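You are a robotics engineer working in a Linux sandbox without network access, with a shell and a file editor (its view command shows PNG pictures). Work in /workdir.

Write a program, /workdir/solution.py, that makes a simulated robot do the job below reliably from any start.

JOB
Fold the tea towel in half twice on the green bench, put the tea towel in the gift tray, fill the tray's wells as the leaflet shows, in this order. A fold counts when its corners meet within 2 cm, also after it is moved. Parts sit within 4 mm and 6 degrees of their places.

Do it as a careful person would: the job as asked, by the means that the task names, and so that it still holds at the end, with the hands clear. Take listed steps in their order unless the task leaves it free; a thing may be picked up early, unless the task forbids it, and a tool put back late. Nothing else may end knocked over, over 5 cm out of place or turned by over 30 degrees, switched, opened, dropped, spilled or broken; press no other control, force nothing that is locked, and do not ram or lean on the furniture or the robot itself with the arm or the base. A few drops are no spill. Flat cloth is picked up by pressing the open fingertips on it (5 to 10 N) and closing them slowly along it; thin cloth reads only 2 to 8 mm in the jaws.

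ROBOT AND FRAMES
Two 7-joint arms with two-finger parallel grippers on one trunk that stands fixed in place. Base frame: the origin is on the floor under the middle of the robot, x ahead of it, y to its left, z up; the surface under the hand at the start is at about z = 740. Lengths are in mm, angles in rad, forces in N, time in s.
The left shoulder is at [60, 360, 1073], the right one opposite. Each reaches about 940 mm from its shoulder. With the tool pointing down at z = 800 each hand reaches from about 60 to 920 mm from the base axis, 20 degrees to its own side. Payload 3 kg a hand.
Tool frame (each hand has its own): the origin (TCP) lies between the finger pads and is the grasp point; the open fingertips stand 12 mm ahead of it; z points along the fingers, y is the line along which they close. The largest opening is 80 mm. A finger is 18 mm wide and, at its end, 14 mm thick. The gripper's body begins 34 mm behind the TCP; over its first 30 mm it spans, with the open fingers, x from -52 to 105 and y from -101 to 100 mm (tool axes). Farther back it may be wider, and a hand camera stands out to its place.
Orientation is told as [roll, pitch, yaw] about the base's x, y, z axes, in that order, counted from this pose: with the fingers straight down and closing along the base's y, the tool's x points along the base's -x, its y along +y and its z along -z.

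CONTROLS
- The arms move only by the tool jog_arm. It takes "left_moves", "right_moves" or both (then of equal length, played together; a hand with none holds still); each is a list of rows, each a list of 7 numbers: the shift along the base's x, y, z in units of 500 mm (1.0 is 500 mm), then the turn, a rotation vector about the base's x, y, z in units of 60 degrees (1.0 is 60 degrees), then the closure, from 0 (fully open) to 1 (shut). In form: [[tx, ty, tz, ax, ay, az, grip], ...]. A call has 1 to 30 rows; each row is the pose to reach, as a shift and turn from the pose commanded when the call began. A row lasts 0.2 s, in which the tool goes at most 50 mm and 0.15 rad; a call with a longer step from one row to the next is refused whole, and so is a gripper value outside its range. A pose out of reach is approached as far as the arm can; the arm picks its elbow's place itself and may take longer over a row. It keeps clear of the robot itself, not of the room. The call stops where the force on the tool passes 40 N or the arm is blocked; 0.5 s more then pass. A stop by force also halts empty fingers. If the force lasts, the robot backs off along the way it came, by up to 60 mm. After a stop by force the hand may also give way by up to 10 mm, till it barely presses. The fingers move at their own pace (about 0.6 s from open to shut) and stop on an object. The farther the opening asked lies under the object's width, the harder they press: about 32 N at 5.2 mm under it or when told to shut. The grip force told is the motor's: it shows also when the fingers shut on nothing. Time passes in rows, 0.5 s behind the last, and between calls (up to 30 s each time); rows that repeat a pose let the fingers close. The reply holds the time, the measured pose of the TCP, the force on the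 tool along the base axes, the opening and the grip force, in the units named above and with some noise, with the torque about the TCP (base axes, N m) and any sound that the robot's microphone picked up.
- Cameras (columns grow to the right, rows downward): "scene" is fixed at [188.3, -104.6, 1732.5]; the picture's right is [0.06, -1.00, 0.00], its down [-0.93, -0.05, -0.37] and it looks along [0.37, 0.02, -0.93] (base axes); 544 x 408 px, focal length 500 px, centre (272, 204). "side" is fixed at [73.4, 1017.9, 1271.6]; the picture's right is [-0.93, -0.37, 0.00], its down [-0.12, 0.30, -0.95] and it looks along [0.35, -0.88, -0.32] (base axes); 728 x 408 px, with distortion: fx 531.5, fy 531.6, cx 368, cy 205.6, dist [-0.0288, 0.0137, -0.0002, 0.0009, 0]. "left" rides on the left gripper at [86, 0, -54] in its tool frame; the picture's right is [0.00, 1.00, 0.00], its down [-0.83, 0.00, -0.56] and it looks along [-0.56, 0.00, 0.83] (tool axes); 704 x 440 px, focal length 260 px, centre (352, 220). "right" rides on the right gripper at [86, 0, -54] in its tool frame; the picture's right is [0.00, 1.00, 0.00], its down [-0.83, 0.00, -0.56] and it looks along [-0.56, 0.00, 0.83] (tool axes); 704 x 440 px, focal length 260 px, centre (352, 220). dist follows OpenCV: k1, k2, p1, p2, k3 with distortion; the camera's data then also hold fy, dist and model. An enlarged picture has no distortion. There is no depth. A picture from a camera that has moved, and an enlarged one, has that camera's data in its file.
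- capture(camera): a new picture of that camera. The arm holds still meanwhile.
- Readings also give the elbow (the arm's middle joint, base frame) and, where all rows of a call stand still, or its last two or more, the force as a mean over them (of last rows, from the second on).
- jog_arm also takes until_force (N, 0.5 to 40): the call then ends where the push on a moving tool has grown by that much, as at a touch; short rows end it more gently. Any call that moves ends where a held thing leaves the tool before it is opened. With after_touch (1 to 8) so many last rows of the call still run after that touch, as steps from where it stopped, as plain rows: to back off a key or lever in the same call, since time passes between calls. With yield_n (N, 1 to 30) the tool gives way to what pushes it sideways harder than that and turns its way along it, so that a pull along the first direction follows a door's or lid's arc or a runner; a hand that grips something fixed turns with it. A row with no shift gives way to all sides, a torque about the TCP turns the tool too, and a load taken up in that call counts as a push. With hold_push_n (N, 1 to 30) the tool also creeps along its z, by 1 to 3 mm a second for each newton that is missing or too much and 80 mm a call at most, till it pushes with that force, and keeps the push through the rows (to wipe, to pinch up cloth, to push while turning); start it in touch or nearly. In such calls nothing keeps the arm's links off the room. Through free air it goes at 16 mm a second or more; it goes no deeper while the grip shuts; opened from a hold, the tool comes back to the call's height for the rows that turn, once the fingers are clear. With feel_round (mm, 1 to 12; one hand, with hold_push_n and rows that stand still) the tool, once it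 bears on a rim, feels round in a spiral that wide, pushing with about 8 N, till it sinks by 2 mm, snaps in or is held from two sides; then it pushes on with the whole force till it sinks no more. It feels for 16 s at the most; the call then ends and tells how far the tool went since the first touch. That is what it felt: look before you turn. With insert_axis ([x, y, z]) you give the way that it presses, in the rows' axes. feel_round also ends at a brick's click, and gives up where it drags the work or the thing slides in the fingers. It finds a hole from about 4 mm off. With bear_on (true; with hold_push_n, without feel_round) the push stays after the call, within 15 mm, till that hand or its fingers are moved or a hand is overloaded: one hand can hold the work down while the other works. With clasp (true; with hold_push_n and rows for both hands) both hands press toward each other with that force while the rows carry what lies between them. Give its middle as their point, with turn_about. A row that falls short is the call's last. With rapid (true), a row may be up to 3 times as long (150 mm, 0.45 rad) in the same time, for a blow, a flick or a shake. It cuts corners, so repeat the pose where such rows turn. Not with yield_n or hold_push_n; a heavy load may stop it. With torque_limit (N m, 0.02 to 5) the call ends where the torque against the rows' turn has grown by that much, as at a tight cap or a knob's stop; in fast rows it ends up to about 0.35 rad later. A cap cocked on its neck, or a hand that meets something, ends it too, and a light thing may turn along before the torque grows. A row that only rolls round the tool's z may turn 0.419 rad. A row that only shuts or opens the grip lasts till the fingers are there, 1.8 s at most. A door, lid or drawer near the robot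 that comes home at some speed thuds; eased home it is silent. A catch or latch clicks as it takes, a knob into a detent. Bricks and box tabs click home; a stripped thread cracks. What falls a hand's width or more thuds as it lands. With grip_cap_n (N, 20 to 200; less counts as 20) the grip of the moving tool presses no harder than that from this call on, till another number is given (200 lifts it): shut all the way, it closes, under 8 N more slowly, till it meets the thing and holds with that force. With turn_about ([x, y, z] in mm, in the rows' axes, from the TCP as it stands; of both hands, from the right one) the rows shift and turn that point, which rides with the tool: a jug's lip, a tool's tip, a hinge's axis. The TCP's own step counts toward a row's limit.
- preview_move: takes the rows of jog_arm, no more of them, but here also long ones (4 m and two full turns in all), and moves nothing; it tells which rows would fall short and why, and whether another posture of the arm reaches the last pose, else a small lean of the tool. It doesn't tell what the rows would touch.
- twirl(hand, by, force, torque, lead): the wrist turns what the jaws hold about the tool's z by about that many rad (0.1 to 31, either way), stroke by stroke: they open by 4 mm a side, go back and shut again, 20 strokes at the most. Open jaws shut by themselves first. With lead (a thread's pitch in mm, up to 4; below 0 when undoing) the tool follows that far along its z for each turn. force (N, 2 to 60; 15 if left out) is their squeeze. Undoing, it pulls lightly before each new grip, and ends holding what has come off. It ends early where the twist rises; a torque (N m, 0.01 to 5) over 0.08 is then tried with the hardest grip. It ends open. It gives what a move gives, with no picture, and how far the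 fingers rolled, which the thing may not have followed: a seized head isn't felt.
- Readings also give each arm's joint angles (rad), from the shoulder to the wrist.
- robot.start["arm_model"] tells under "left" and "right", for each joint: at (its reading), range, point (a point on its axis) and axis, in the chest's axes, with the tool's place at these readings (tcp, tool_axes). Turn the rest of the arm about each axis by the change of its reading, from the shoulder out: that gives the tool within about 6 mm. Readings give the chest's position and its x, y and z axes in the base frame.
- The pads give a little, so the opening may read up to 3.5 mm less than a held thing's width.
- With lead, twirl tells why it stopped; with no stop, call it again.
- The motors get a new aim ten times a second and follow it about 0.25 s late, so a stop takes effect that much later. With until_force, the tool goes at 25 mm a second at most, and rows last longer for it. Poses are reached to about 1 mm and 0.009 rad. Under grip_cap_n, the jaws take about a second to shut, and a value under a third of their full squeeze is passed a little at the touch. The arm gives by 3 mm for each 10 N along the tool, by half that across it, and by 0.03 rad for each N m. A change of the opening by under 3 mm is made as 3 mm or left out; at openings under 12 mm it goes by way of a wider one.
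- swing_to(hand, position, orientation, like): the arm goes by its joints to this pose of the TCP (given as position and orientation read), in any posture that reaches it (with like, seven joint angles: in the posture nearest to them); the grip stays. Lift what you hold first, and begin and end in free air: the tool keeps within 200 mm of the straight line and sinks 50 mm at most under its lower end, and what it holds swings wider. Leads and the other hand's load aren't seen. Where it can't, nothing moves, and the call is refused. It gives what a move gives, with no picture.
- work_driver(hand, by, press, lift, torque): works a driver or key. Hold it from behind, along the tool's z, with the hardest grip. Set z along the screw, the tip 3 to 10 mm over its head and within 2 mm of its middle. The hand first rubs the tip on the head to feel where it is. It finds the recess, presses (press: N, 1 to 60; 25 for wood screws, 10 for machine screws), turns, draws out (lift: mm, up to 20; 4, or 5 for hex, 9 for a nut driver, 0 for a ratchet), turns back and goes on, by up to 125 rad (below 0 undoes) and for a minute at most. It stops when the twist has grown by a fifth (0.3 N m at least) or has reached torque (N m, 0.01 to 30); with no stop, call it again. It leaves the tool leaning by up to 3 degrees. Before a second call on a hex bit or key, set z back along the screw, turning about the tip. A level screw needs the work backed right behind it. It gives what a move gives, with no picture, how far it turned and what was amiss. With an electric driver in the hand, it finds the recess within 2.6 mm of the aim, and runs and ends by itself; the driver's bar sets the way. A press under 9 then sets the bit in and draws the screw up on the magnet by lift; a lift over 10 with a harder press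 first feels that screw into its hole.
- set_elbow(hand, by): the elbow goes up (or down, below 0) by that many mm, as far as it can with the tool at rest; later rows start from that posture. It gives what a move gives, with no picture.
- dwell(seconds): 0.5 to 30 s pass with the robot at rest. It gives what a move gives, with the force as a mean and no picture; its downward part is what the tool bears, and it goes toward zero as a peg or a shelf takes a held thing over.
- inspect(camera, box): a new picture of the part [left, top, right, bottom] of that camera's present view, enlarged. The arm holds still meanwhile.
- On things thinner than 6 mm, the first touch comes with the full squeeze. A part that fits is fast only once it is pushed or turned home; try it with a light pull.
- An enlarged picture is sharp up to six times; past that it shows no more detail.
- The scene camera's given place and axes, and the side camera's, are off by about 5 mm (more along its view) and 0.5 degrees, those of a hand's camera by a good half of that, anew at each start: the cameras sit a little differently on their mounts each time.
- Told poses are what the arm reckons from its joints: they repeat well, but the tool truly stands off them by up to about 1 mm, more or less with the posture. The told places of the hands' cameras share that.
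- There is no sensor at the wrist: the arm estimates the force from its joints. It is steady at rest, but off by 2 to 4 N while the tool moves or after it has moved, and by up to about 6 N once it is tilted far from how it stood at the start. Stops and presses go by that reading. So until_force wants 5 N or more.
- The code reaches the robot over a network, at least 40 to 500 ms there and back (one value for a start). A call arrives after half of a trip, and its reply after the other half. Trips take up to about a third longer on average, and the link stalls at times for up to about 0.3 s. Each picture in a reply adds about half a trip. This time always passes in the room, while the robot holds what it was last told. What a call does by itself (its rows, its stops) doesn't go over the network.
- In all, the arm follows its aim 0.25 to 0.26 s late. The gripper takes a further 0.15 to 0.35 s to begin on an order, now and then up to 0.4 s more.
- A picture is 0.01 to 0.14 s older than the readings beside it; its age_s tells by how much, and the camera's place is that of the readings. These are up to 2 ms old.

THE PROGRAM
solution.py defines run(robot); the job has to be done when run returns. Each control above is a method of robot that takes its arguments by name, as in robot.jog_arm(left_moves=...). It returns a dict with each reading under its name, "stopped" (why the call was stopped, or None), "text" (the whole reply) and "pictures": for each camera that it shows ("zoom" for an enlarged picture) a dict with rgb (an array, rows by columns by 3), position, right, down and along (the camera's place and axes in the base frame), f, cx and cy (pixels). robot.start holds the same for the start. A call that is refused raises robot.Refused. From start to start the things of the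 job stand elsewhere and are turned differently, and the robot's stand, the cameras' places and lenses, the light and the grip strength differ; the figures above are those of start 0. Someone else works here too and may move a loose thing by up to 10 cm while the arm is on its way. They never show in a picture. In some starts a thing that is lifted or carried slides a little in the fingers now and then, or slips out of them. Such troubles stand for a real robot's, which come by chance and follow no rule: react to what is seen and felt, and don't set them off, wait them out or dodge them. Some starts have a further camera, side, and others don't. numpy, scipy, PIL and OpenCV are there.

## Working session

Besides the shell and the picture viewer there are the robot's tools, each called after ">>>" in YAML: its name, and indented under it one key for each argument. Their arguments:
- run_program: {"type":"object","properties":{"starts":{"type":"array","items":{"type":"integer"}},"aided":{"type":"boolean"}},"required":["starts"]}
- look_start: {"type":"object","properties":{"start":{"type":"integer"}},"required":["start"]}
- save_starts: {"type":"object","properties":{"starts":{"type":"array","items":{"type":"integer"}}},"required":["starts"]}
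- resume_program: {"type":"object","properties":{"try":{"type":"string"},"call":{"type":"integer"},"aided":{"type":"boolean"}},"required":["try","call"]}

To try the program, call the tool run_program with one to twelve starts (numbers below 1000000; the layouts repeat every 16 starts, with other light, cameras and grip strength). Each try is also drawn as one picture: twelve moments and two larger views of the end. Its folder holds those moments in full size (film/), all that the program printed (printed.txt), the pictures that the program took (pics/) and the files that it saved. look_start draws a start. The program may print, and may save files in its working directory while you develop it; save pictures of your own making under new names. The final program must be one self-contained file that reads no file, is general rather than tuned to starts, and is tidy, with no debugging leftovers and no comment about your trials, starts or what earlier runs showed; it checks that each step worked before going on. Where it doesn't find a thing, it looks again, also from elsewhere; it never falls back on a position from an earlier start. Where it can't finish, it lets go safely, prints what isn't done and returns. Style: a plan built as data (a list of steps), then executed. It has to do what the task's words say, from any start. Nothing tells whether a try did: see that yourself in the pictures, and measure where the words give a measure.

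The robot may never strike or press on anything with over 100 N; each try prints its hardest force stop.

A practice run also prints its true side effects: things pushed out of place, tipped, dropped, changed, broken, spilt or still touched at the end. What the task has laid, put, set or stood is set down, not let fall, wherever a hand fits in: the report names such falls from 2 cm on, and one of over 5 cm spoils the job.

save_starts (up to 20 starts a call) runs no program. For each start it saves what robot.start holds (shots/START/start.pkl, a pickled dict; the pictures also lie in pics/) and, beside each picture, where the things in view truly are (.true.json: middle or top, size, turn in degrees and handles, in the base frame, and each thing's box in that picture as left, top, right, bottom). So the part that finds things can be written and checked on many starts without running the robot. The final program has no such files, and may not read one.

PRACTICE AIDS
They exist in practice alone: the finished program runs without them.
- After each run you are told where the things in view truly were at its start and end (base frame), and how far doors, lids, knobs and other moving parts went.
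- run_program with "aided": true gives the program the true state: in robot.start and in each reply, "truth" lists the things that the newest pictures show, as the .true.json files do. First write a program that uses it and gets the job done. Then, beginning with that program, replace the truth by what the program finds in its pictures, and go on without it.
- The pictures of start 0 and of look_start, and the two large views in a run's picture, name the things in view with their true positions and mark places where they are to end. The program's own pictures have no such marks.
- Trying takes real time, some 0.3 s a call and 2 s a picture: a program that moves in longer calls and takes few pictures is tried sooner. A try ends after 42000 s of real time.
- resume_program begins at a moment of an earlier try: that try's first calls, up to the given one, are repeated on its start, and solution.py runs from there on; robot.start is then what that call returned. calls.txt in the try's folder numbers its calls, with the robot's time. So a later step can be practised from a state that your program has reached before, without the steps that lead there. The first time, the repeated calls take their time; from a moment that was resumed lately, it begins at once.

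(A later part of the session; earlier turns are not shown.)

```bash
cd /workdir && sed -n 260,460p src/f_job.py; cat src/g_fold.py
```

```text
        self.arms.set_jaws(40, *HANDS)
        self.follow(station(22, -40, 0.4), station(90, -40), step=30, within=40)
        self.part(end)


class Spreader:
    """Opens the heap out between the hands, then lays it afresh and turns it over until it is flat."""

    FLAP = 80.0         # of the hem that is left lying on top when the towel is turned over

    def __init__(self, towel):
        self.towel, self.cell, self.arms = towel, towel.cell, towel.arms
        self.choices = np.random.default_rng(0)

    def spread(self, passes=45, done=()):
        towel, done, troubles = self.towel, list(done), 0
        for _ in range(passes):
            outline = towel.find()
            if outline.lies_flat() and norm(outline.middle - towel.middle) < 90:
                return outline
            move = self.next_move(outline, done, troubles)
            try:
                move(outline, troubles)
                done, troubles = [] if move == self.open_out else [*done, move], 0
            except Trouble as trouble:
                print(f'While spreading the towel: {trouble}.')
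                troubles += 1
                towel.put_down()
                self.cell.rest(*HANDS)
        raise Trouble('the towel does not come to lie flat')

    def next_move(self, outline, done, troubles):
        """Chooses by how the towel lies and by the moves done since it was opened out."""
        _, axis, length, width = outline.box()
        if outline.middle[1] < self.towel.tray_side + 60:
            return self.fetch
        if (troubles > 2 or len(done) > 16 or outline.area < 0.58 * LONG * SHORT or abs(axis[0]) > 0.45
                or not 395 < length < 495 or width < 195):
            return self.open_out
        if done[-1:] == [self.lay_afresh]:
            return self.smooth
        if done[-1:] == [self.turn_over] and max(map(outline.bluntness, outline.corners()[:2])) > 0.1:
            return self.open_dog_ears
        if done[-1:] != [self.smooth] and self.hem_is_in_front(outline):
            return self.lay_afresh
        return self.open_out if done[-2:] == [self.turn_over] * 2 else self.turn_over

    def fetch(self, outline, troubles):
        """Brings the towel back from the tray's side of the bench."""
        self.cell.rest('left')
        spot = outline.thickest() + min(troubles, 2) * self.choices.uniform(-12, 12, 2)
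        self.towel.pinch({'right': Pinch(spot, vec(0, 1), 70.0, vec(0, 1))}, 18)
        self.arms.rise(150, 'right')
        self.towel.put_down()

    # -- from a heap to a sheet

    def open_out(self, outline, troubles):
        towel = self.towel
        tips = self.sharp_tips(outline)
        tip = tips[self.choices.integers(len(tips)) if troubles else 0]
        for _ in range(3):
            self.cell.rest('right')
            taut = self.draw_diagonal(tip)
            towel.let_go('left')
            outline = towel.overview(towel.middle)
            tip = self.upper_corner(outline)
            if taut > 470 and self.turn_open(outline, tip):
                break
            towel.let_go(*HANDS)
        towel.let_go(*HANDS)

    def sharp_tips(self, outline):
        """The outline's tips that the left hand gets to, the most corner-like one first."""
        tips = {tuple(tip.round(-1)): (tip, inwards)
                for tip, inwards in (outline.tip(heading(angle)) for angle in np.arange(12) * math.pi / 6)}
        return sorted(tips.values(), key=lambda tip: 70 * outline.fill(tip[0]) - norm(tip[0] - outline.middle)
                      + 3 * max(0, norm(tip[0] - SHOULDER['left']) - REACH)
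                      + 3 * max(0, 270 - norm(tip[0] - SHOULDER['left']))
                      + 9 * max(0, self.cell.near + 10 - tip[0][0]))

    def take_tips(self, tips, rise=0.0):
        """Gathers each tip from both sides, after a close look at it."""
        looks = {hand: nearest_turn(angle_of(inwards), easy_yaw(hand, tip), math.pi)
                 for hand, (tip, inwards) in tips.items()}
        outlines = self.towel.close_look({hand: tip + 15 * inwards for hand, (tip, inwards) in tips.items()}, looks)
        pinches = {}
        for hand, (tip, inwards) in tips.items():
            tip, inwards = outlines[hand].tip(-inwards, tip, 45)
            spot, half = outlines[hand].cross_section(tip + 40 * inwards, across(inwards))
            if half >= 28:
                pinches[hand] = Pinch(spot, across(inwards), np.clip(2 * half - 22, 42, 80), inwards)
            else:
                pinches[hand] = Pinch(spot - 10 * inwards, across(inwards), 79.0, inwards, False)
        return self.towel.pinch(pinches, rise)

    def draw_diagonal(self, tip):
        """Hung from one tip, the towel ends in the opposite corner; it is stretched between the two."""
        towel = self.towel
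        yaws = self.take_tips({'left': tip}, 6)
        end = pose((towel.middle[0], towel.right_y + 490), 0, yaws['left'])
        towel.lay('left', end, vec(0, 1), 490, 40)
        self.cell.travel(right=self.cell.viewpoint('right', end[:2] - vec(0, 420), 300, 0.8))
        yaws.update(self.take_tips({'right': towel.outline('right').tip(vec(0, -1))}))
        return towel.stretch_and_lay(yaws, -1, (22, 0), 510)

    def upper_corner(self, outline):
        """Of the corners that the diagonal lay shows, the one whose stripes run on over the middle."""
        corners = [outline.tip(unit(vec(1, 0) + 0.5 * OUTWARDS[hand])) for hand in HANDS]
        upper = outline.weave(vec(self.towel.hems[-1] + 117, (corners[0][0][1] + corners[1][0][1]) / 2))
        unlike = [abs(nearest_turn(outline.weave(tip + 55 * inwards) - upper, 0, math.pi / 2))
                  for tip, inwards in corners]
        return corners[int(np.argmin([max(u, 0.14) - 1e-4 * c[0][0] for u, c in zip(unlike, corners)]))]

    def turn_open(self, outline, corner):
        """Turns the upper corner over like a page and lays the towel from its long edge, if it has one."""
        towel = self.towel
        if corner[0][1] > towel.right_y + 240:
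            tips, yaws = {'left': corner}, {'right': self.arms.aim['right'][3]}
            far_end = self.arms.aim['right'][:2] - vec(0, 35)
        else:
            tips, yaws = {'right': corner, 'left': outline.tip(vec(0, 1))}, {}
            far_end = tips['left'][0]
            towel.let_go('right')
        if norm(far_end - corner[0]) < 395:
            return False
        yaws.update(self.take_tips(tips))
        towel.stretch_and_lay(yaws, 1, (-10, 40), 420)
        towel.unpleat({hand: 24 * OUTWARDS[hand] + (16, 0) for hand in HANDS})
        return True

    # -- from a sheet to a flat one

    def near_corners(self, outline):
        return {hand: outline.tip(unit(vec(-1, 0) + 0.8 * OUTWARDS[hand])) for hand in HANDS}

    def hem_is_in_front(self, outline):
        corners = self.near_corners(outline)
        hem = corners['left'][0] - corners['right'][0]
        return (395 < norm(hem) < 475 and abs(hem[0]) < 0.45 * hem[1]
                and min(tip[0] for tip, _ in corners.values()) > self.cell.near)

    def lay_afresh(self, outline, troubles):
        """Hangs the towel from its near corners, lays it again and strokes those corners out."""
        towel, corners = self.towel, self.near_corners(outline)
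        along = unit(corners['left'][0] - corners['right'][0])
        looks = {hand: nearest_turn(angle_of(across(along)), easy_yaw(hand, tip), math.pi)
                 for hand, (tip, _) in corners.items()}
        outlines = towel.close_look({hand: tip + 40 * inwards for hand, (tip, inwards) in corners.items()}, looks)
        pinches, opening = {}, 58.0 + 6 * troubles
        for hand, (tip, inwards) in corners.items():
            tip, inwards = outlines[hand].tip(-inwards, tip, 45)
            spot, _ = outlines[hand].cross_section(tip + (opening / 2 + 18) * inwards, across(inwards))
            pinches[hand] = Pinch(spot, across(inwards), opening, along if hand == 'right' else -along)
        towel.stretch_and_lay(towel.pinch(pinches), -1, (62, 50), 420)
        towel.unpleat({hand: 28 * OUTWARDS[hand] - (22, 0) for hand in HANDS})

    def iron(self, outline, left, right):
        """Ploughs these two corners open, presses them down and draws the towel taut between them."""
        arms, outs, glides = self.arms, {'left': outline.bisectors()[left], 'right': outline.bisectors()[right]}, {}
        corners = {hand: outline.corner(out) for hand, out in outs.items()}
        for hand, close in self.towel.close_look(corners, dict.fromkeys(HANDS, 0.0)).items():
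            corner = close.corner(outs[hand], corners[hand])
            run_up, beyond = (60, 12) if close.bluntness(corner) > 0.1 else (20, -8)
            end = airborne(hand, corner + beyond * outs[hand], TOUCH)
            glides[hand] = [shifted(end, *-back * outs[hand], high + 12 * norm(end[4:]))
                            for back, high in ((run_up, 11), (14, 9), (0, 3), (0, 1))]
        self.cell.travel(opening=0, **{hand: glide[0] for hand, glide in glides.items()})
        arms.move(step=8, **glides)
        self.towel.press({hand: [(out * slide, 0) for slide in (3, 6, 9, 12)] for hand, out in outs.items()}, 6.0)
        arms.rise(50, *HANDS)

    def open_dog_ears(self, outline, _):
        self.iron(outline, 1, 0)

    def smooth(self, outline, _):
        """Irons along both diagonals, or only in front while a far corner is tucked under."""
        tucked = max(map(outline.bluntness, outline.corners()[2:])) > 0.15
        for left, right in [(1, 0)] if tucked else [(2, 0), (1, 3)]:
            self.iron(outline, left, right)

    def turn_over(self, outline, troubles):
        """Turns what is tucked under to the top, where it falls open as the towel is laid."""
        towel, (middle, axis, length, _) = self.towel, outline.box()
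        spots, opening, body = [], 54.0 + 6 * troubles, SHORT - self.FLAP
        for out in -axis, axis:
            on_line = outline.edges(middle + out * (length / 2 - 70), across(axis))[1] - self.FLAP * across(axis)
            spots.append(outline.edges(on_line, out)[1] - self.choices.uniform(18, 26) * out)
        pair = Pair.through(*spots, 0)
        towel.come_down(pair, opening)
        towel.take_hold(HANDS, 7)
        end = Pair(vec(max(self.cell.near + 70, 305) + body, towel.middle[1]), math.pi / 2, pair.span, 0)
        towel.drape(pair, end, body, -1)


class Folder:
    """Lifted by both ends of its middle line, the towel hangs in halves; so it is laid down again."""

    def __init__(self, towel):
        self.towel, self.cell, self.arms = towel, towel.cell, towel.arms
        self.first_fold = vec(max(self.cell.near + 60, 385), max(towel.tray_side + 252, 160))
        self.second_fold = vec(max(self.cell.near + 70, 400), max(towel.tray_side + 197, 70))

    def hems(self, hand):
        """How far the towel reaches to either side of a hand that stands on one of its ends."""
        here = self.arms.aim[hand]
        ahead, aside = np.arange(35.0, 65.0), np.arange(70.0, 185.0, 0.5)
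        picture, reaches = self.cell.picture(hand), []
        for side in across(heading(here[3])), -across(heading(here[3])):
            xy = here[:2] + ahead[:, None, None] * heading(here[3]) + aside[:, None] * side
            _, green, _, seen = picture.sample(xy, BENCH + 1.5)
            reaches.append(np.median(aside[np.argmax(seen & (green > 0.105), axis=1)]))
        return np.array(reaches)

    def fold_lengthwise(self, outline, inset=20):
        towel, (middle, axis, length, _) = self.towel, outline.box()
        spots = []
        for out in -axis, axis:
            centre = np.mean(outline.edges(middle + out * (length / 2 - 45), across(axis)), axis=0)
            spots.append(outline.edges(centre, out)[1] - inset * out)
        pair = Pair.through(*spots, 0, 2.5)
        towel.come_down(pair, 40)
        before = {hand: self.hems(hand) for hand in HANDS}
        towel.pleat(HANDS, 7, 2)
        drawn = np.array([before[hand] - self.hems(hand) for hand in HANDS])
        print(before, drawn)
        if drawn.min() < 8 or drawn.max() > 27 or np.ptp(drawn, axis=1).max() > 9:
            towel.unpleat({hand: vec(0, 0) for hand in HANDS})
            raise Trouble('the pleats for the first fold are lopsided')
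        towel.drape(pair, Pair(self.first_fold, 1.75, pair.span, 0), SHORT / 2)

    def fold_across(self, outline, inset=20, opening=80):
        towel, (middle, axis, _, _) = self.towel, outline.box()
        spots = [outline.edges(np.mean(outline.edges(middle + 40 * out, axis), axis=0), out)[1] - inset * out
                 for out in (across(axis), -across(axis))]
        pair = Pair.through(*spots, 0.25, 4.5)
        towel.come_down(pair, opening)
        towel.pleat(HANDS, 4.5, 2)
        towel.drape(pair, Pair(self.second_fold, math.pi / 2, pair.span, pair.lean), LONG / 2)

    def put_in_tray(self, outline, tray, inset=20, opening=70):
        towel, (middle, axis, _, _) = self.towel, outline.box()
        axis = axis * math.copysign(1, axis[0])
        spots = [outline.edges(outline.edges(middle + 50 * out, axis)[0] + (opening / 2 - 3) * axis, out)[1] - inset * out
                 for out in (-across(axis), across(axis))]
        pair = Pair.through(*spots, 0.25)
        towel.come_down(pair, opening)
        towel.pleat(HANDS, 2, 2)
        end = Pair(tray.compartment, angle_of(across(tray.along)), pair.span, pair.lean)
        towel.follow(pair.poses(260, 90), end.poses(260, 118, 0.2), step=35, rest=2, within=35)
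        towel.check_hold(*HANDS)
        towel.follow(end.poses(185, 118, 0.2), end.poses(150, 98, 0.15), end.poses(85, 34), end.poses(45, -18, 0.2),
                     end.poses(35, -50, 0.2), step=30)
        self.arms.set_jaws(40, *HANDS)
        towel.follow(end.poses(65, -75, 0.2), end.poses(110, -80), step=30, within=40)
        towel.part(end)
```

```bash
cd /workdir && cat src/h_pack.py src/i_plan.py
```

```text
def grid(xs, ys, zs):
    return np.array(np.meshgrid(xs, ys, zs)).reshape(3, -1).T


class Errand(namedtuple('Errand', 'part pick way place')):
    """A part with the poses for taking, carrying and setting it down."""

    def is_low(self):
        """Whether the part, should it slip, meets the bench before it leaves the fingers."""
        return self.way[:, 2].max() < self.pick[2] + 18


class Packer:
    """Moves the parts with the right hand, low over the bench and clear of their neighbours."""

    HAND = 'right'
    BITE = 10.0         # how far under a part's top the TCP holds it
    PLAY = 22.0         # how much wider than the top the jaws come down
    # Points on the gripper's body, its plug, its camera and the wrist, in tool axes.
    BODY = np.vstack([grid([-19, 19], np.linspace(-101, 101, 13), [-34, -70, -105]),
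                      grid([-35, -53], [-17, 17], [-45, -82]), grid([55, 75, 95, 110], [-15, 15], [-48, -80]),
                      [[*55 * heading(angle), -108] for angle in np.arange(12) * math.pi / 6]])

    def __init__(self, cell):
        self.cell, self.arms = cell, cell.arms
        self.errand = None

    # -- looking

    def survey(self):
        """Looks down from one place after another until the tray and all parts are found."""
        cell = self.cell
        low, high = vec(cell.near + 4, cell.right_edge + 8), vec(cell.near + 700, cell.left_edge - 8)
        self.arms.opening[self.HAND] = 80.0
        cell.travel(left=cell.rest_pose('left'))
        pictures, relief = [], None
        for ahead, aside in [(130, 170), (130, 390), (340, 610), (340, 390), (340, 170), (130, 610),
                             (130, 800), (300, 800), (240, 500), (240, 280), (240, 60), (420, 280)]:
            xy = vec(cell.near + ahead, cell.right_edge + aside)
            view = airborne(self.HAND, xy, 1100, min(math.pi, easy_yaw(self.HAND, xy) + 2.35))
            view[4] = max(view[4], 0.4)
            if within_reach(self.HAND, view):
                cell.travel(right=view)
                pictures.append(cell.picture(self.HAND))
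            if len(pictures) >= 5:
                tray = Tray(pictures, low, high)
                relief = Relief(pictures, low, high, tray, find_parts(pictures, low, high, tray))
                if len(relief.parts) == len(LEAFLET):
                    break
        return relief

    def calibrate(self, tray):
        """Looks at the wells from four sides to learn how the camera sits on its mount."""
        cell = self.cell
        sightings = [[] for _ in tray.wells]
        for turn, height in (2.2, 380), (0.9, 260), (-0.9, 380), (-2.2, 260):
            yaw = easy_yaw(self.HAND, tray.strip) + turn
            cell.travel(right=cell.viewpoint(self.HAND, tray.strip, height, yaw, 0.4))
            picture = cell.picture(self.HAND)
            for mark, well, radius in zip(sightings, tray.wells, WELL_RADII):
                seen = find_circle(picture, well, WELL_RIM, radius, within=15)
                if seen is not None:
                    mark.append((picture, picture.pixels([*seen, WELL_RIM])))
        if sum(map(len, sightings)) < 11:
            raise Trouble('the wells do not show from all sides')
        cell.mount[self.HAND] = find_mount([mark for mark in sightings if mark], WELL_RIM)

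    def pinpoint(self, near, z, radius, yaw, floor, colour=None):
        """The middle of a circle, seen from close above it."""
        self.cell.travel(right=airborne(self.HAND, near, max(z + 90, floor), yaw))
        middle = find_circle(self.cell.picture(self.HAND), near, z, radius, colour)
        if middle is None:
            raise Trouble('something is no longer where it was seen')
        return middle

    # -- room for the hand

    def holding(self, kind, xy, foot, yaw, tilt):
        """The pose that holds a part standing on this level; it leans about the jaws' own line."""
        return pose(xy, foot + kind.height - self.BITE, yaw, tilt * heading(yaw))

    def lowest(self, relief, heights, kind, xy, yaw, tilt, play):
        """How low the TCP can go, at these places and yaws, before the hand meets something."""
        inner = kind.radius + play / 2
        fingers = np.vstack([grid([-9, 9], [inner, inner + 14], [12]), grid([-9, 9], [inner + 26], [-20])])
        points = np.vstack([self.BODY, fingers, fingers * [1, -1, 1]]) @ tool_axes(pose((0, 0), 0, 0, (tilt, 0))).T
        turned = np.exp(1j * yaw)[..., None] * (points[:, 0] + 1j * points[:, 1])
        below = relief.view.at(heights, xy[..., None, :] + np.stack([turned.real, turned.imag], axis=-1))
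        return (below - points[:, 2]).max(axis=-1)

    def best_hold(self, relief, heights, kind, xy, foot, tilt, wish):
        """The pose with the most room around it, turned as little as may be from a wished yaw."""
        options, yaws = [], easy_yaw(self.HAND, xy) + np.linspace(-2.4, 2.4, 49)
        for yaw, lowest in zip(yaws, self.lowest(relief, heights, kind, xy, yaws, tilt, self.PLAY)):
            p = self.holding(kind, xy, foot, yaw, tilt)
            if within_reach(self.HAND, p) and within_reach(self.HAND, shifted(p, dz=50)):
                options.append((min(p[2] - lowest, 16) - 0.6 * abs(yaw - wish), p))
        return max(options, key=lambda option: option[0], default=(-math.inf, None))

    def plan(self, relief, part, xy, foot):
        """The errand that brings a part to a place on this level, or None where there is no room."""
        heights, options = relief.without(part), []
        for tilt in 0, 0.2, -0.2, 0.3, 0.4, -0.4, 0.5, 0.6, -0.6, -0.75:
            room, place = self.best_hold(relief, heights, part.kind, xy, foot, tilt, 0.0)
            if place is not None:
                room_there, pick = self.best_hold(relief, heights, part.kind, part.xy, part.foot, tilt, place[3])
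                options.append((min(room, room_there), min(room, room_there) - 3 * abs(tilt), pick, place))
        room, _, pick, place = max(options, key=lambda option: option[1], default=(0, 0, None, None))
        return Errand(part, pick, self.low_way(relief, part, pick, place), place) if room > 3 else None

    def plan_aside(self, relief, part):
        """An errand to the free strip to the right of the tray, a low one if there is any."""
        cell, errands = self.cell, []
        room = ndimage.distance_transform_edt(relief.without(part) < BENCH + 5) * relief.view.step
        spots = grid(cell.near + np.arange(60, 480, 30), cell.right_edge + vec(75, 150), [0])[:, :2]
        spots = [xy for xy in spots if 330 < norm(xy - SHOULDER[self.HAND]) < 750 and relief.view.at(room, xy) > 50]
        for xy in spots[:5]:
            errands += filter(None, [self.plan(relief, part, xy, BENCH)])
            if errands and errands[-1].is_low():
                break
        return min(errands, key=lambda errand: errand.way[:, 2].max(), default=None)

    def low_way(self, relief, part, pick, place):
        """From above one pose to above the other: round things where there is room, else just over them."""
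        view, heights, kind, tilt = relief.view, relief.without(part), part.kind, pick[4:] @ heading(pick[3])
        ground = view.highest(relief.without(part, 200), kind.girth + 8)

        def yaw_and_foot(xy):
            gone, left = (np.linalg.norm(xy - p[:2], axis=-1) for p in (pick, place))
            yaw = np.interp(gone / (gone + left + 0.01), [0.15, 0.6], [pick[3], place[3]])
            return yaw, np.maximum(np.maximum(view.at(ground, xy) + 13 * (view.at(ground, xy) > BENCH), BENCH + 7),
                                   self.lowest(relief, heights, kind, xy, yaw, tilt, 0) + 6 + self.BITE - kind.height)

        lifts = cv2.resize(yaw_and_foot(view.xy[::2, ::2])[1], heights.shape[::-1]) - BENCH
        out = np.linalg.norm(view.xy - SHOULDER[self.HAND] - 170 * pick[4:], axis=-1)
        barred = np.pad(((out < 280) | (out > REACH + 25))[10:-10, 10:-10], 10, constant_values=True)
        track = view.easiest_track(view.highest(lifts, 6) + 0.1 * view.highest(lifts, 18) - 5 + 150 * barred,
                                   pick[:2], place[:2])
        way = np.array([self.holding(kind, xy, foot, yaw, tilt) for xy, yaw, foot in zip(track, *yaw_and_foot(track))])
        way[:, 2] = ndimage.maximum_filter1d(way[:, 2], 3)
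        rises = np.diff(way[:, 2], prepend=pick[2], append=place[2])
        kept = (np.arange(len(way)) % 5 == 0) | (np.abs(rises[:-1]) > 3) | (np.abs(rises[1:]) > 3)
        return np.repeat(way, kept * (1 + (rises[:-1] > 15)), axis=0)

    # -- the hand on the parts

    def check_hold(self, kind):
        if abs(self.arms.width(self.HAND) - 2 * kind.radius) > 6:
            raise Trouble(f'the {kind.name} is not between the fingers')

    def bring(self, relief, errand):
        """Takes a part and brings it to just above its place."""
        arms, kind, (part, pick, _, place) = self.arms, errand.part.kind, errand
        floor = max(p.foot + p.kind.height for p in relief.parts if norm(p.xy - part.xy) < 170) + 25
        arms.opening[self.HAND] = 2 * kind.radius + self.PLAY
        pick[:2] = self.pinpoint(part.xy, part.foot + kind.height, kind.radius, pick[3], floor, kind.colour)
        self.errand = errand._replace(way=self.low_way(relief, part, pick, place))
        arms.go(right=[at_height(pick, arms.aim[self.HAND][2]), shifted(pick, dz=self.BITE + 22)])
        if arms.move(step=5, options={'until_force': 10}, right=pick):
            raise Trouble(f'the hand met something at the {kind.name}')
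        arms.set_jaws(0, self.HAND)
        self.check_hold(kind)
        arms.go(right=self.errand.way, rest=1)
        self.check_hold(kind)

    def lower(self, place):
        """Goes down until the part bears on something; tells how far above its place that is."""
        for force in 6, 10:
            self.arms.move(step=4, options={'until_force': force}, right=shifted(place, dz=-5))
            short = self.arms.measured(self.HAND)[2] - place[2]
            if short < 3:
                break
        return short

    def release(self):
        arms = self.arms
        arms.set_jaws(2 * self.errand.part.kind.radius + self.PLAY, self.HAND)
        arms.move(step=30, right=shifted(arms.aim[self.HAND], dz=70))
        self.errand = None

    def put_back(self):
        """Stands a part that is still in the hand where it was taken, and lets go."""
        arms = self.arms
        if self.errand:
            part, pick, way, _ = self.errand
            if arms.holds(self.HAND) and arms.width(self.HAND) > 2 * part.kind.radius - 6:
                here = arms.aim[self.HAND]
                back = way[int(np.argmin([norm(p[:2] - here[:2]) for p in way]))::-1] + vec(0, 0, 12, 0, 0, 0)
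                arms.move(right=[at_height(here, max(here[2], back[0][2])), *back])
                self.lower(pick)
            self.release()

    def set_aside(self, relief, parts, urgent):
        """Stands one of these parts aside: one with a low way, and of such an urgent one."""
        errands = []
        for part in sorted(parts, key=lambda part: (not urgent(part), part.xy[1])):
            errands += filter(None, [self.plan_aside(relief, part)])
            if errands and errands[-1].is_low():
                break
        if not errands:
            raise Trouble('the hand has no room to stand a part aside')
        errand = errands[-1] if errands[-1].is_low() else errands[0]
        self.bring(relief, errand)
        self.lower(errand.place)
        self.release()

    def seat(self, relief, errand, well):
        """Brings a part to its well and feels it in."""
        arms, place = self.arms, errand.place
        place[:2] = self.pinpoint(relief.tray.wells[well], WELL_RIM, WELL_RADII[well], place[3], 940)
        self.bring(relief, errand)
        if self.lower(place) > 3:
            arms.jog({self.HAND: [(arms.aim[self.HAND], 0)] * 3}, hold_push_n=12, feel_round=4, insert_axis=[0, 0, -1])
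        if arms.measured(self.HAND)[2] > place[2] + 14:
            raise Trouble(f'the {errand.part.kind.name} does not go into its well')
        self.release()


class Job:
    """The steps of the plan; each one looks before it acts and checks what it has done."""

    def __init__(self, robot):
        self.cell = Cell(robot)
        self.packer = Packer(self.cell)
        self.towel = self.spreader = self.folder = self.outline = self.relief = None
        self.insets = itertools.cycle((20, 28, 14))

    def look_round(self):
        self.cell.survey()
        self.packer.calibrate(self.take_stock().tray)

    def take_stock(self):
        self.relief = self.packer.survey()
        return self.relief

    def is_in_the_way(self, part):
        depth, y = part.xy[0] - self.cell.near, part.xy[1]
        return (y > self.towel.right_y - 150 or y > self.towel.tray_side - 60 and depth < 440
                or part.kind is FLASK and depth < 400 and y > self.relief.tray.compartment[1] - 200
                or part.kind is TIN and not self.is_aside(part))

    def is_aside(self, part):
        return part.xy[1] < self.relief.tray.corners()[:, 1].min() - 70

    def clear_bench(self):
        for _ in range(2 * len(LEAFLET)):
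            relief = self.take_stock()
            self.towel = Towel(self.cell, relief.tray)
            if not any(map(self.is_in_the_way, relief.parts)):
                break
            self.packer.set_aside(relief, itertools.filterfalse(self.is_aside, relief.parts), self.is_in_the_way)
        self.spreader, self.folder = Spreader(self.towel), Folder(self.towel)

    def spread(self):
        self.outline = self.spreader.spread()

    def fold_lengthwise(self):
        self.folder.fold_lengthwise(self.outline, next(self.insets))
        self.outline = self.towel.overview(self.folder.first_fold + vec(80, 0))
        self.check_size('the first fold', LONG, SHORT / 2)

    def fold_across(self):
        self.folder.fold_across(self.outline)
        self.outline = self.towel.overview(self.folder.second_fold + vec(110, 0))
        self.check_size('the second fold', LONG / 2, SHORT / 2)

    def check_size(self, fold, length, width):
        seen = self.outline.box()[2:]
        if not (-10 < seen[0] - length < 35 and -10 < seen[1] - width < 25):
            raise Trouble(f'after {fold} the towel measures {seen[0]:.0f} by {seen[1]:.0f} mm')

    def put_in_tray(self):
        self.folder.put_in_tray(self.towel.overview(self.outline.middle), self.relief.tray)
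        self.relief = None

    def fill_well(self, well):
        relief, kind = self.relief or self.take_stock(), LEAFLET[well]
        for _ in range(3):
            if relief.is_filled(well):
                return
            parts = [part for part in relief.loose_parts() if part.kind is kind]
            if not parts:
                raise Trouble(f'no {kind.name} stands on the bench')
            errands = [self.packer.plan(relief, part, relief.tray.wells[well], TRAY_FLOOR) for part in parts]
            if any(errands):
                self.packer.seat(relief, min(filter(None, errands), key=lambda errand: sum(errand.way[:, 2] - errand.pick[2])), well)
            else:
                crowd = [part for part in relief.loose_parts() if norm(part.xy - parts[0].xy) < 160]
                self.packer.set_aside(relief, crowd, lambda part: part.kind is not kind)
            relief = self.take_stock()
        if not relief.is_filled(well):
            raise Trouble(f'the {kind.name} does not stand in its well')

    def let_go(self):
        """Puts down whatever is held and takes the hands clear."""
        self.relief = None
        self.packer.put_back()
        if self.towel:
            self.towel.put_down()
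        self.cell.rest(*HANDS)


# What a step is for, what it does, how many steps to go back where it fails, and how often.
Step = namedtuple('Step', 'goal action back tries')

PLAN = [
    Step('find the bench and the tray', Job.look_round, 0, 3),
    Step('stand the parts clear of the folding place', Job.clear_bench, 0, 6),
    Step('spread the towel', Job.spread, 0, 2),
    Step('fold the towel lengthwise', Job.fold_lengthwise, 1, 12),
    Step('fold the towel across', Job.fold_across, 2, 8),
    Step('find the tray again', Job.take_stock, 0, 3),
    Step('put the towel in the tray', Job.put_in_tray, 4, 5),
    *(Step(f'stand the {kind.name} in well {well + 1}', functools.partial(Job.fill_well, well=well), 0, 6)
      for well, kind in enumerate(LEAFLET)),
    Step('take the hands clear', Job.let_go, 0, 1),
]


def run(robot):
    job, failures, at = Job(robot), Counter(), 0
    while at < len(PLAN):
        step = PLAN[at]
        try:
            step.action(job)
            at += 1
        except (Trouble, robot.Refused) as trouble:
            print(f'Could not {step.goal}: {trouble}.')
            job.let_go()
            failures[at] += 1
            if failures[at] == step.tries:
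                print('Not done:', '; '.join(step.goal for step in PLAN[at:]))
                return
            at -= step.back
    print('The job is done.')
```

```bash
cd /workdir && cat src/c_parts.py; for f in exp/dbg.py exp/common.py exp/w1.py exp/x3.py mk.sh lg.sh; do echo "#### $f"; cat $f; done
```

```text
# ---------------------------------------------------------------- the parts and the tray

# A part is known by its round top: that circle's radius, its height and its colour.
Kind = namedtuple('Kind', 'name radius height girth colour')
Part = namedtuple('Part', 'kind xy foot')

FLASK = Kind('pocket flask', 16.4, 159.0, 24.5,
             lambda v: (np.abs(v.green - 0.02) < 0.09) & (np.abs(v.blue) < 0.15) & (v.light > -0.3))
TIN = Kind('tea tin', 21.4, 68.7, 21.5, lambda v: (v.blue < -0.7) & (v.green > 0.17))
CUP = Kind('copper cup', 24.6, 61.0, 25.5, lambda v: (v.green < 0.13) & (v.blue < 0.15))

# The leaflet: with the wells on the right they hold, from the far end, these parts.
LEAFLET = (FLASK, TIN, CUP, CUP)
WELL_RADII = (24.7, 21.1, 22.0, 22.0)
WELL_PITCH = 68.0
TRAY_FLOOR, WELL_RIM, TRAY_RIM = BENCH + 4, BENCH + 25, BENCH + 35


def find_circle(picture, near, z, radius, colour=None, within=12.0):
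    """The middle of a level circle that lies close to a place, or None."""
    view = TopView(picture, near - radius - within - 8, near + radius + within + 8, z, 0.7)
    score = view.circles(radius) * (np.linalg.norm(view.xy - near, axis=-1) < within)
    peak = np.maximum(score - 0.8 * score.max(), 0)
    if score.max() < 0.42:
        return None
    middle = view.low + view.step * vec(*ndimage.center_of_mass(peak))
    if colour and colour(view)[np.linalg.norm(view.xy - middle, axis=-1) < radius - 4].mean() < 0.6:
        return None
    return middle


def find_parts(pictures, low, high, tray):
    """The upright parts whose tops show at the same place in two pictures."""
    parts = []
    for kind in dict.fromkeys(LEAFLET):
        views = [TopView(picture, low, high, BENCH + 2 + kind.height) for picture in pictures]
        scores = [v.circles(kind.radius) * v.share(v.seen & kind.colour(v), kind.radius - 4) for v in views]
        agreed = np.sort([ndimage.maximum_filter(score, 3) for score in scores], axis=0)[-2]
        total = np.sum(scores, axis=0)
        for _ in range(LEAFLET.count(kind)):
            if agreed.max() > 0.36:
                best = np.unravel_index(np.argmax(total * (agreed > 0.9 * agreed.max())), total.shape)
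                xy = views[0].xy[best]
                parts.append(Part(kind, xy, TRAY_FLOOR if tray.covers(xy) else BENCH))
                agreed[np.linalg.norm(views[0].xy - xy, axis=-1) < 45] = 0
    return parts


class Tray:
    """The gift tray, found by its teal strip of wells."""

    def __init__(self, pictures, low, high):
        views = [TopView(picture, low, high, WELL_RIM) for picture in pictures]
        view = views[0]
        teal = sum(v.seen & (np.abs(v.blue - 0.35) < 0.15) & (np.abs(v.green - 0.17) < 0.08) for v in views)
        patches, count = ndimage.label(view.grow(teal >= 2, 6))
        strip = (teal >= 2) & (patches == 1 + np.argmax(np.bincount(patches.ravel(), minlength=2)[1:]))
        if not count or strip.sum() < 500:
            raise Trouble('the gift tray is not in view')
        middle, sides, degrees = cv2.minAreaRect(view.xy[strip].astype(np.float32))
        if not (255 < max(sides) < 290 and 55 < min(sides) < 95):
            raise Trouble('the gift tray is not wholly in view')
        self.strip = vec(*middle)
        self.along = heading(math.radians(degrees) + (0 if sides[0] > sides[1] else math.pi / 2))
        green = np.any([v.bench() for v in views], axis=0)
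        beside = self.strip + np.linspace(-90, 90, 10)[:, None] * self.along
        if view.at(green, beside + 110 * across(self.along)).sum() > view.at(green, beside - 110 * across(self.along)).sum():
            self.along = -self.along
        self.wells = [self.strip + (1.5 - i) * WELL_PITCH * self.along for i in range(len(LEAFLET))]
        self.compartment = self.strip + 139 * across(self.along)

    def covers(self, xy, margin=0.0):
        offsets = xy - self.strip
        return ((np.abs(offsets @ self.along) < 140 + margin)
                & (np.abs(offsets @ across(self.along) - 102) < 143 + margin))

    def corners(self):
        return np.array([self.strip + a * self.along + b * across(self.along) for a in (-140, 140) for b in (-41, 245)])

    def holds(self, part, well, within=12.0):
        return part.kind is LEAFLET[well] and norm(part.xy - self.wells[well]) < within


class Relief:
    """How high the things on the bench stand, for keeping the hand off them."""

    def __init__(self, pictures, low, high, tray, parts):
        views = [TopView(picture, low, high, BENCH, 4.0) for picture in pictures]
        self.view = view = views[0]
        self.tray, self.parts = tray, parts
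        known = tray.covers(view.xy, 12) | np.any([v.bench() for v in views], axis=0)
        for part in parts:
            known |= np.linalg.norm(view.xy - part.xy, axis=-1) < 60
        towel = view.grow(np.any([v.towel() for v in views], axis=0), 8) & ~known
        other = view.grow(view.grow(view.grow(~known & ~towel, -8), 40), -32)
        sloping = np.minimum(260, 10 + 2.2 * view.step * ndimage.distance_transform_edt(other))
        self.fixed = BENCH + np.maximum(other * sloping, 60 * towel)
        self.fixed[tray.covers(view.xy, 3)] = TRAY_RIM

    def is_filled(self, well):
        return any(self.tray.holds(part, well) for part in self.parts)

    def loose_parts(self):
        return [part for part in self.parts if not any(self.tray.holds(part, well) for well in range(len(LEAFLET)))]

    def without(self, taken, slope=8):
        """The heights with one part taken away; they fall off steeply beside each thing."""
        heights = self.fixed
        for part in self.parts:
            if part is not taken:
                gap = np.linalg.norm(self.view.xy - part.xy, axis=-1) - part.kind.girth - 3
                heights = np.maximum(heights, part.foot + part.kind.height - slope * np.maximum(gap, 0))
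        return heights
#### exp/dbg.py

import traceback
class Spy:
    """development only: logs every call"""
    def __init__(s,robot):
        s.r=robot; s.Refused=robot.Refused; s.t=0; s.start=robot.start; s.n=0; s.log=open('log.txt','w'); s.cor=None; s.T={}; s.note(robot.start,'start')
    def note(s,l,name):
        f=lambda v:'['+' '.join(f'{x:.0f}' for x in v)+']'
        st=[x.name for x in traceback.extract_stack()[4:-2] if x.name not in('jog','move','go','call','run','picture','<lambda>','g','real_run')]
        t=f"{s.n} {name} {'>'.join(st[-3:])}"
        s.t=l.get('time',s.t)
        if 'time' in l: t+=f" t={l['time']:.0f} {l['stopped'] or ''}"+''.join(f" | {h[0]} {f(l[h+'_position'])} F{f(l[h+'_ft_force'])} w{l[h+'_width']} J{','.join(f'{x:.1f}' for x in np.array(l[h+'_joint angles'])[[0,1,2,4,6]])}" for h in ('left','right'))
        if 'out of reach' in l.get('text',''): t+=' REACH '+' '.join(x for x in l['text'].split('\n') if 'out of reach' in x)[:200]
        tt={}
        for th in l.get('truth',[]) or []:
            tt.setdefault(th['name'],[]).append(th)
            if th['name']=='tea towel':
                c=np.array(th['own_corners'])
                if s.cor is None or np.abs(c-s.cor).max()>1: t+='\n      '+' '.join(f(x) for x in c)+f" open {th['lies_open']} top {th['top_z']}"
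                s.cor=c; s.open=th['lies_open']
        s.T.update(tt)
        s.log.write(t+'\n'); s.log.flush()
    def __getattr__(s,name):
        def call(**k):
            s.n+=1; l=getattr(s.r,name)(**k); s.note(l,name); return l
        return call
    def say(s,tag):
        c=s.cor
        t=f"#{s.n} {tag} open {s.open} z{c[:,2].astype(int)-740} sides {[round(norm(c[i]-c[(i+1)%4])) for i in range(4)]} diag {round(norm(c[0]-c[2]))} {round(norm(c[1]-c[3]))}"
        print(t); s.log.write(t+'\n'); s.log.flush()
#### exp/common.py
def spy_views(robot,t):
    views=[]; pic=t.cell.picture; last={}
    def picture(h): last['p']=pic(h); return last['p']
    t.cell.picture=picture
    def keep(o,tag):
        p=last['p']; m=o.box()[0]; v=TopView(p,m-(200,265),m+(200,265),step=2.0)
        at=(p.pixels(np.dstack([v.xy,np.full(v.xy.shape[:2],742)]))-0.5).clip(-9999,9999).astype(np.float32)
        im=np.clip(cv2.remap(np.ascontiguousarray(p.rgb),at,None,cv2.INTER_LINEAR)*1.2,0,255).astype(np.uint8)[:200,:265].copy()
        if robot.cor is not None:
            for c in robot.cor: i=(c[:2]-v.low)/2; cv2.circle(im,(int(i[1]),int(i[0])),3,(255,0,0),-1)
        im=np.ascontiguousarray(im[::-1,::-1]); cv2.putText(im,f'#{robot.n} {tag}',(3,12),0,0.42,(255,255,0)); views.append(im)
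        cv2.imwrite('views.png',np.hstack(views)[...,::-1])
    return keep
class Enough(BaseException): pass
def flat(robot):
    c=robot.cor; i=np.argsort(c[:,0]); n=c[i[:2]][np.argsort(c[i[:2],1])]; f=c[i[2:]][np.argsort(c[i[2:],1])]; d=lambda a,b:norm((a-b)[:2])
    return f"N{450-d(*n):.0f} F{450-d(*f):.0f} R{320-d(n[0],f[0]):.0f} L{320-d(n[1],f[1]):.0f} z{(np.r_[n[:,2],f[:,2]]-741).astype(int).tolist()}".replace(', ',',')
def gap(robot):
    c=robot.cor; d=np.sort(np.linalg.norm(c[:,None]-c[None],axis=-1)[np.triu_indices(4,1)])
    if d[-1]>200: o=c[np.argsort(c[:,1])]; return f"GAPS {d[0]:.0f} {d[1]:.0f} "+' '.join(str((q[np.argmax(q[:,2])]-q[np.argmin(q[:,2])]).round().astype(int).tolist()) for q in (o[:2],o[2:])).replace(', ',',')
    o=c[np.argsort(c[:,2])]; return f"GAP {d[-1]:.0f} "+str((o-vec(*c.mean(0)[:2],740)).round().astype(int).tolist()).replace(', ',',')
def hook(obj,name,before=None,after=None):
    f=getattr(obj,name)
    def g(*a,**k):
        if before: before(*a,**k)
        r=f(*a,**k)
        if after: after(r,*a,**k)
        return r
    setattr(obj,name,g)
def spied(robot,cap=1e9):
    """development only: logs the steps against the truth"""
    robot=Spy(robot); global print
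    print=lambda *a:(robot.log.write(f'## #{robot.n} {robot.t:.0f}s '+' '.join(str(x) for x in a).replace('\n','').replace('array','')+'\n'),robot.log.flush())
    np.set_printoptions(precision=1,suppress=True); S={'last':'start'}
    def keep(t,o,tag):
        S['keep'](o,tag)
    def init(r,t,*a): S['keep']=spy_views(robot,t)
    hook(Towel,'__init__',after=init)
    true=lambda f:f(robot) if robot.cor is not None else ''
    def found(o,t):
        _,_,L,W=o.box(); print(f"{S['last']} {L:.0f}x{W:.0f} a{o.area/1440:.0f} k{max(o.fill(c,30) for c in o.corners()):.1f}".replace(', ',','),true(flat),'FLAT'*bool(o.lies_flat())); keep(t,o,S['last'])
        if robot.t>cap: raise Enough
    hook(Towel,'find',after=found)
    for n in 'open_out','turn_over','lay_afresh','fetch','smooth','open_dog_ears': hook(Spreader,n,before=lambda *a,n=n:S.update(last=n))
    hook(Spreader,'draw_diagonal',after=lambda r,*a:print(f' diag {r:.0f}'))
    def sized(j,fold,*a):
        S['last']=fold[4:]; print(fold[4:],np.round(j.outline.box()[2:]),true(gap)); keep(j.towel,j.outline,fold[4:])
    hook(Job,'check_size',before=sized)
    hook(Towel,'drape',before=lambda t,*a:print(' pleats',[t.arms.width(h) for h in HANDS]))
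    hook(Towel,'stretch_and_lay',before=lambda t,*a:print(' pleats',[t.arms.width(h) for h in HANDS]))
    hook(Towel,'take_hold',after=lambda r,t,h,*a,**k:print(' gath',[round(t.gathered[x]) for x in h]))
    hook(Packer,'lower',after=lambda r,k,*a:print(f' lower {k.errand.part.kind.name} {r:.1f} up{k.errand.way[:,2].max()-k.errand.pick[2]:.0f}'))
    hook(Packer,'survey',after=lambda r,k:len(r.parts)==4 or print('survey only',[p.kind.name for p in r.parts]))
    return robot,S,true
def resumed(robot,near,by,cap=1e9):
    robot,S,true=spied(robot,cap); j=Job(robot); c=j.cell; c.near,c.left_edge,c.right_edge=near,by+640,by-640; c.arms.opening.update(left=80,right=80)
    T=Tray.__new__(Tray); T.strip=vec(near+170,by-382); T.along=vec(1,0); T.compartment=T.strip+(0,139); T.wells=[T.strip+(1.5-i)*WELL_PITCH*T.along for i in range(4)]
    j.tray=T; j.towel=Towel(c,T); j.spreader,j.folder=Spreader(j.towel),Folder(j.towel)
    return robot,j,true
#### exp/w1.py
real_run=run
def run(robot):
    robot,S,true=spied(robot,1150)
    def shots(j,xy,tag):
        c=j.cell; c.travel(left=c.rest_pose('left'),right=c.viewpoint('right',xy,230,0,0.67)); c.picture('right'); robot.inspect(camera='right',box=[177,80,527,300]); print(tag,true(gap))
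    hook(Folder,'put_in_tray',before=lambda f,o,t:shots(f,o.middle,'SHOT'),after=lambda r,f,o,t:shots(f,t.compartment,'TRAY'))
    try: real_run(robot)
    except Enough: print('enough')
    except Exception: print('CRASH',traceback.format_exc()[-600:])
#### exp/x3.py
def lay2(self, outline, troubles, flap=38, opening=46, inset=30):
    towel, (middle, axis, length, _) = self.towel, outline.box()
    spots = []
    for out in -axis, axis:
        on_line = outline.edges(middle + out * (length / 2 - 50), across(axis))[1] - flap * across(axis)
        spots.append(outline.edges(on_line, out)[1] - inset * out)
    pair = Pair.through(*spots, 0)
    towel.come_down(pair, opening)
    towel.take_hold(HANDS, 7)
    body = SHORT - flap - opening / 2
    end = Pair(vec(towel.hems[-1] + flap + opening / 2 + 8, towel.middle[1]), math.pi / 2, pair.span, 0)
    towel.follow(pair.poses(body + 40), end.poses(body + 40, body + 45), step=35, rest=3, within=25)
    print(' pleats',[self.arms.width(h) for h in HANDS])
    towel.follow(end.poses(body - 20, body), end.poses(body / 2 - 18, body / 2), end.poses(24, 15), end.poses(14, 0), step=30)
    towel.unpleat({hand: 3 * OUTWARDS[hand] - (opening / 2 + 4, 0) for hand in HANDS})
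def run(robot):
    robot,j,true=resumed(robot,380,0); S=j.spreader; T=j.towel
    try:
        S.open_dog_ears(T.find(),0); lay2(S,T.find(),0); S.smooth(T.find(),0); j.outline=T.find()
        j.fold_lengthwise(); j.fold_across(); j.folder.put_in_tray(j.outline,j.tray); T.overview(j.tray.compartment); print('TRAY',true(gap))
    except Exception: print('CRASH',traceback.format_exc()[-140:])
#### mk.sh
#!/bin/bash
cd /workdir; cat src/[a-y]_*.py exp/dbg.py exp/common.py exp/$1.py > solution.py; python -m pyflakes solution.py 2>/dev/null || python -m py_compile solution.py; date
#### lg.sh
#!/bin/bash
# lg.sh run [starts...]
cd /workdir; r=$1; shift; ds=$(ls -d runs/${r}_start*); [ $# -gt 0 ] && ds=$(for s in "$@"; do echo runs/${r}_start$s; done)
for d in $ds; do echo "= ${d##*start}"; grep '^##' $d/log.txt | cut -c4-${W:-150} | sed -e 's/While spreading the towel: /! /; s/the towel //; s/lay_afresh/LAY/; s/turn_over/TURN/; s/open_out/OPEN/' | awk '/ diag /{d=d" d"$4;next} / pleats \[/{d=d" p"$4$5;next} / gath /{d=d" g"$4$5;next} {sub(/ [0-9]+s/,"");print $0 d; d=""}'; done
```

```bash
cd /workdir && ./lg.sh 072; sed -n '/fold_across/,$p' runs/072_start56/log.txt | cut -c1-230 | head -40; ls exp | tr '\n' ' '; ls runs | sed 's/_start.*//' | uniq -c | awk '{printf "%s:%s ",$2,$1}'
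```

```text
= 56
#2 start 461x254 a74 k2.7 N12 F2 R161 L213 z[1,15,3,3] 
#11 open_dog_ears 467x252 a76 k2.0 N-2 F1 R158 L200 z[3,15,4,4] 
#23 open_dog_ears 462x333 a105 k2.1 N-3 F-1 R2 L4 z[1,13,8,0] FLAT g[46,46] p[2.7,2.7]
#39 smooth 465x333 a105 k2.0 N-6 F-6 R-6 L-2 z[4,11,6,0] FLAT
#47 {'left': ([155. , 171.5]), 'right': ([174. , 164.5])} [[14.5 18.8] [18.5 12.5]]
#54 first fold [471. 167.] GAPS 21 36 [12,15,9] [0,0,0] p[2.7,2.3]
#67 second fold [236. 200.] GAP 61 [[7,-5,1],[9,0,2],[-6,-28,5],[-11,33,8]] p[4.6,3.4]
#67 CRASH er {fold} measures {seen[0]:.0f} by {seen[1]:.0f} mm')<run_path>.Trouble: after the second fold the towel measures 236 by 
55 jog_arm fold_across>come_down>travel t=630  | l [583 248 952] F[0 -0 1] w80.2 J-0.2,0.2,0.4,0.2,-2.2 | r [445 74 950] F[1 0 1] w80.2 J0.3,0.2,0.5,-0.2,0.1
56 jog_arm fold_across>come_down>follow t=633  | l [574 172 760] F[1 -1 2] w80.2 J-0.1,0.7,0.4,-0.2,-2.5 | r [454 150 758] F[2 0 2] w80.2 J0.9,0.7,0.0,-0.6,1.3
57 jog_arm fold_across>fold_across>pleat t=634  | l [574 172 756] F[-1 -1 6] w80.2 J-0.1,0.7,0.4,-0.2,-2.5 | r [455 150 756] F[1 0 6] w80.2 J0.9,0.7,0.0,-0.6,1.3
58 jog_arm fold_across>pleat>press t=642  | l [574 171 756] F[0 -1 8] w4.6 J-0.1,0.7,0.4,-0.2,-2.5 | r [455 152 756] F[1 2 10] w3.4 J0.9,0.8,0.0,-0.6,1.2
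      [551 371 741] [530 343 741] [613 -17 741] [626 0 750] open 0.43 top 774.0
## #58 642s  pleats [4.6, 3.4]
59 jog_arm fold_across>drape>follow t=648  | l [725 130 997] F[-1 -2 -1] w4.2 J-0.4,0.7,0.9,-0.4,-1.1 | r [725 7 995] F[1 3 1] w3.4 J0.1,0.7,0.5,-0.1,-1.1
      [725 111 774] [741 88 791] [752 112 790] [755 137 809] open 0.07 top 1014.0
60 jog_arm fold_across>drape>follow t=652  | l [450 131 769] F[2 -3 1] w4.2 J0.7,0.5,-0.3,-1.0,-0.2 | r [449 8 767] F[-0 2 1] w3.4 J1.1,0.6,-0.3,-0.2,-0.6
      [646 120 741] [633 96 744] [649 124 742] [629 158 748] open 0.25 top 785.0
61 jog_arm fold_across>drape>set_jaws t=658  | l [450 132 769] F[1 -0 0] w40.3 J0.7,0.5,-0.3,-1.0,-0.2 | r [449 8 768] F[0 -1 0] w40.7 J1.1,0.6,-0.3,-0.2,-0.6
62 jog_arm fold_across>drape>follow t=660  | l [410 132 842] F[0 -1 -1] w40.3 J-0.8,0.4,1.2,-0.5,-0.8 | r [410 7 840] F[2 3 1] w40.7 J0.2,0.3,0.6,0.0,-0.9
63 jog_arm fold_across>drape>part t=662  | l [450 236 1002] F[1 -1 1] w80.2 J-1.8,0.6,2.1,-0.6,-0.8 | r [449 -97 1000] F[1 -0 1] w80.2 J0.0,-0.2,0.6,0.1,-1.1
64 jog_arm fold_across>overview>travel t=666  | l [379 661 1079] F[0 -0 1] w80.2 J-2.6,0.8,2.1,-0.7,-0.2 | r [436 68 1104] F[1 0 1] w80.2 J0.0,0.1,0.8,-0.1,0.9
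65 swing_to overview>untwist>swing t=670  | l [380 660 1080] F[2 1 -1] w80.2 J-0.7,-0.3,-0.0,-0.0,-0.7 | r [435 68 1104] F[1 2 1] w80.2 J0.0,0.1,0.8,-0.1,0.9
66 swing_to overview>untwist>swing t=672  | l [381 660 1080] F[0 -0 -0] w80.2 J-0.7,-0.3,-0.0,-0.0,-0.7 | r [436 70 1106] F[3 2 1] w80.2 J0.7,0.0,0.2,-0.0,0.9
67 capture fold_across>overview>outline
## #67 672s second fold [236. 200.] GAP 61 [[7,-5,1],[9,0,2],[-6,-28,5],[-11,33,8]]
## #67 672s CRASH er {fold} the towel measures {seen[0]:.0f} by {seen[1]:.0f} mm')<run_path>.Trouble: after the second fold the towel measures 236 by 200 mm
common.py dbg.py e1.py e10.py e11.py e12.py e13.py e14.py e2.py e3.py e4.py e5.py e6.py e7.py e8.py e9.py f1.py f2.py f3.py g1.py g2.py g3.py g4.py g5.py g6.py g7.py g8.py g9.py h1.py h2.py h3.py h4.py h5.py lib.py m1.py p1.py s1.py s2.py t1.py t2.py t3.py t4.py t5.py u1.py u2.py u3.py u4.py v1.py v2.py v3.py w1.py x1.py x2.py x3.py 002:1 003:1 004:2 005:1 006:1 007:1 008:1 009:1 010:1 011:1 012:1 013:1 014:1 015:1 016:1 018:1 019:12 020:5 021:12 022:1 023:8 024:8 025:8 026:8 027:1 028:10 029:3 030:1 031:1 032:1 033:1 034:1 035:1 036:1 037:1 038:1 039:1 040:1 041:1 042:1 043:1 044:1 045:1 046:1 047:1 048:1 049:1 050:1 051:1 052:1 053:4 054:8 055:1 056:1 057:1 058:1 059:8 060:1 061:1 062:12 063:1 064:1 065:1 066:1 067:12 068:1 069:1 070:1 071:1 072:1 
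```

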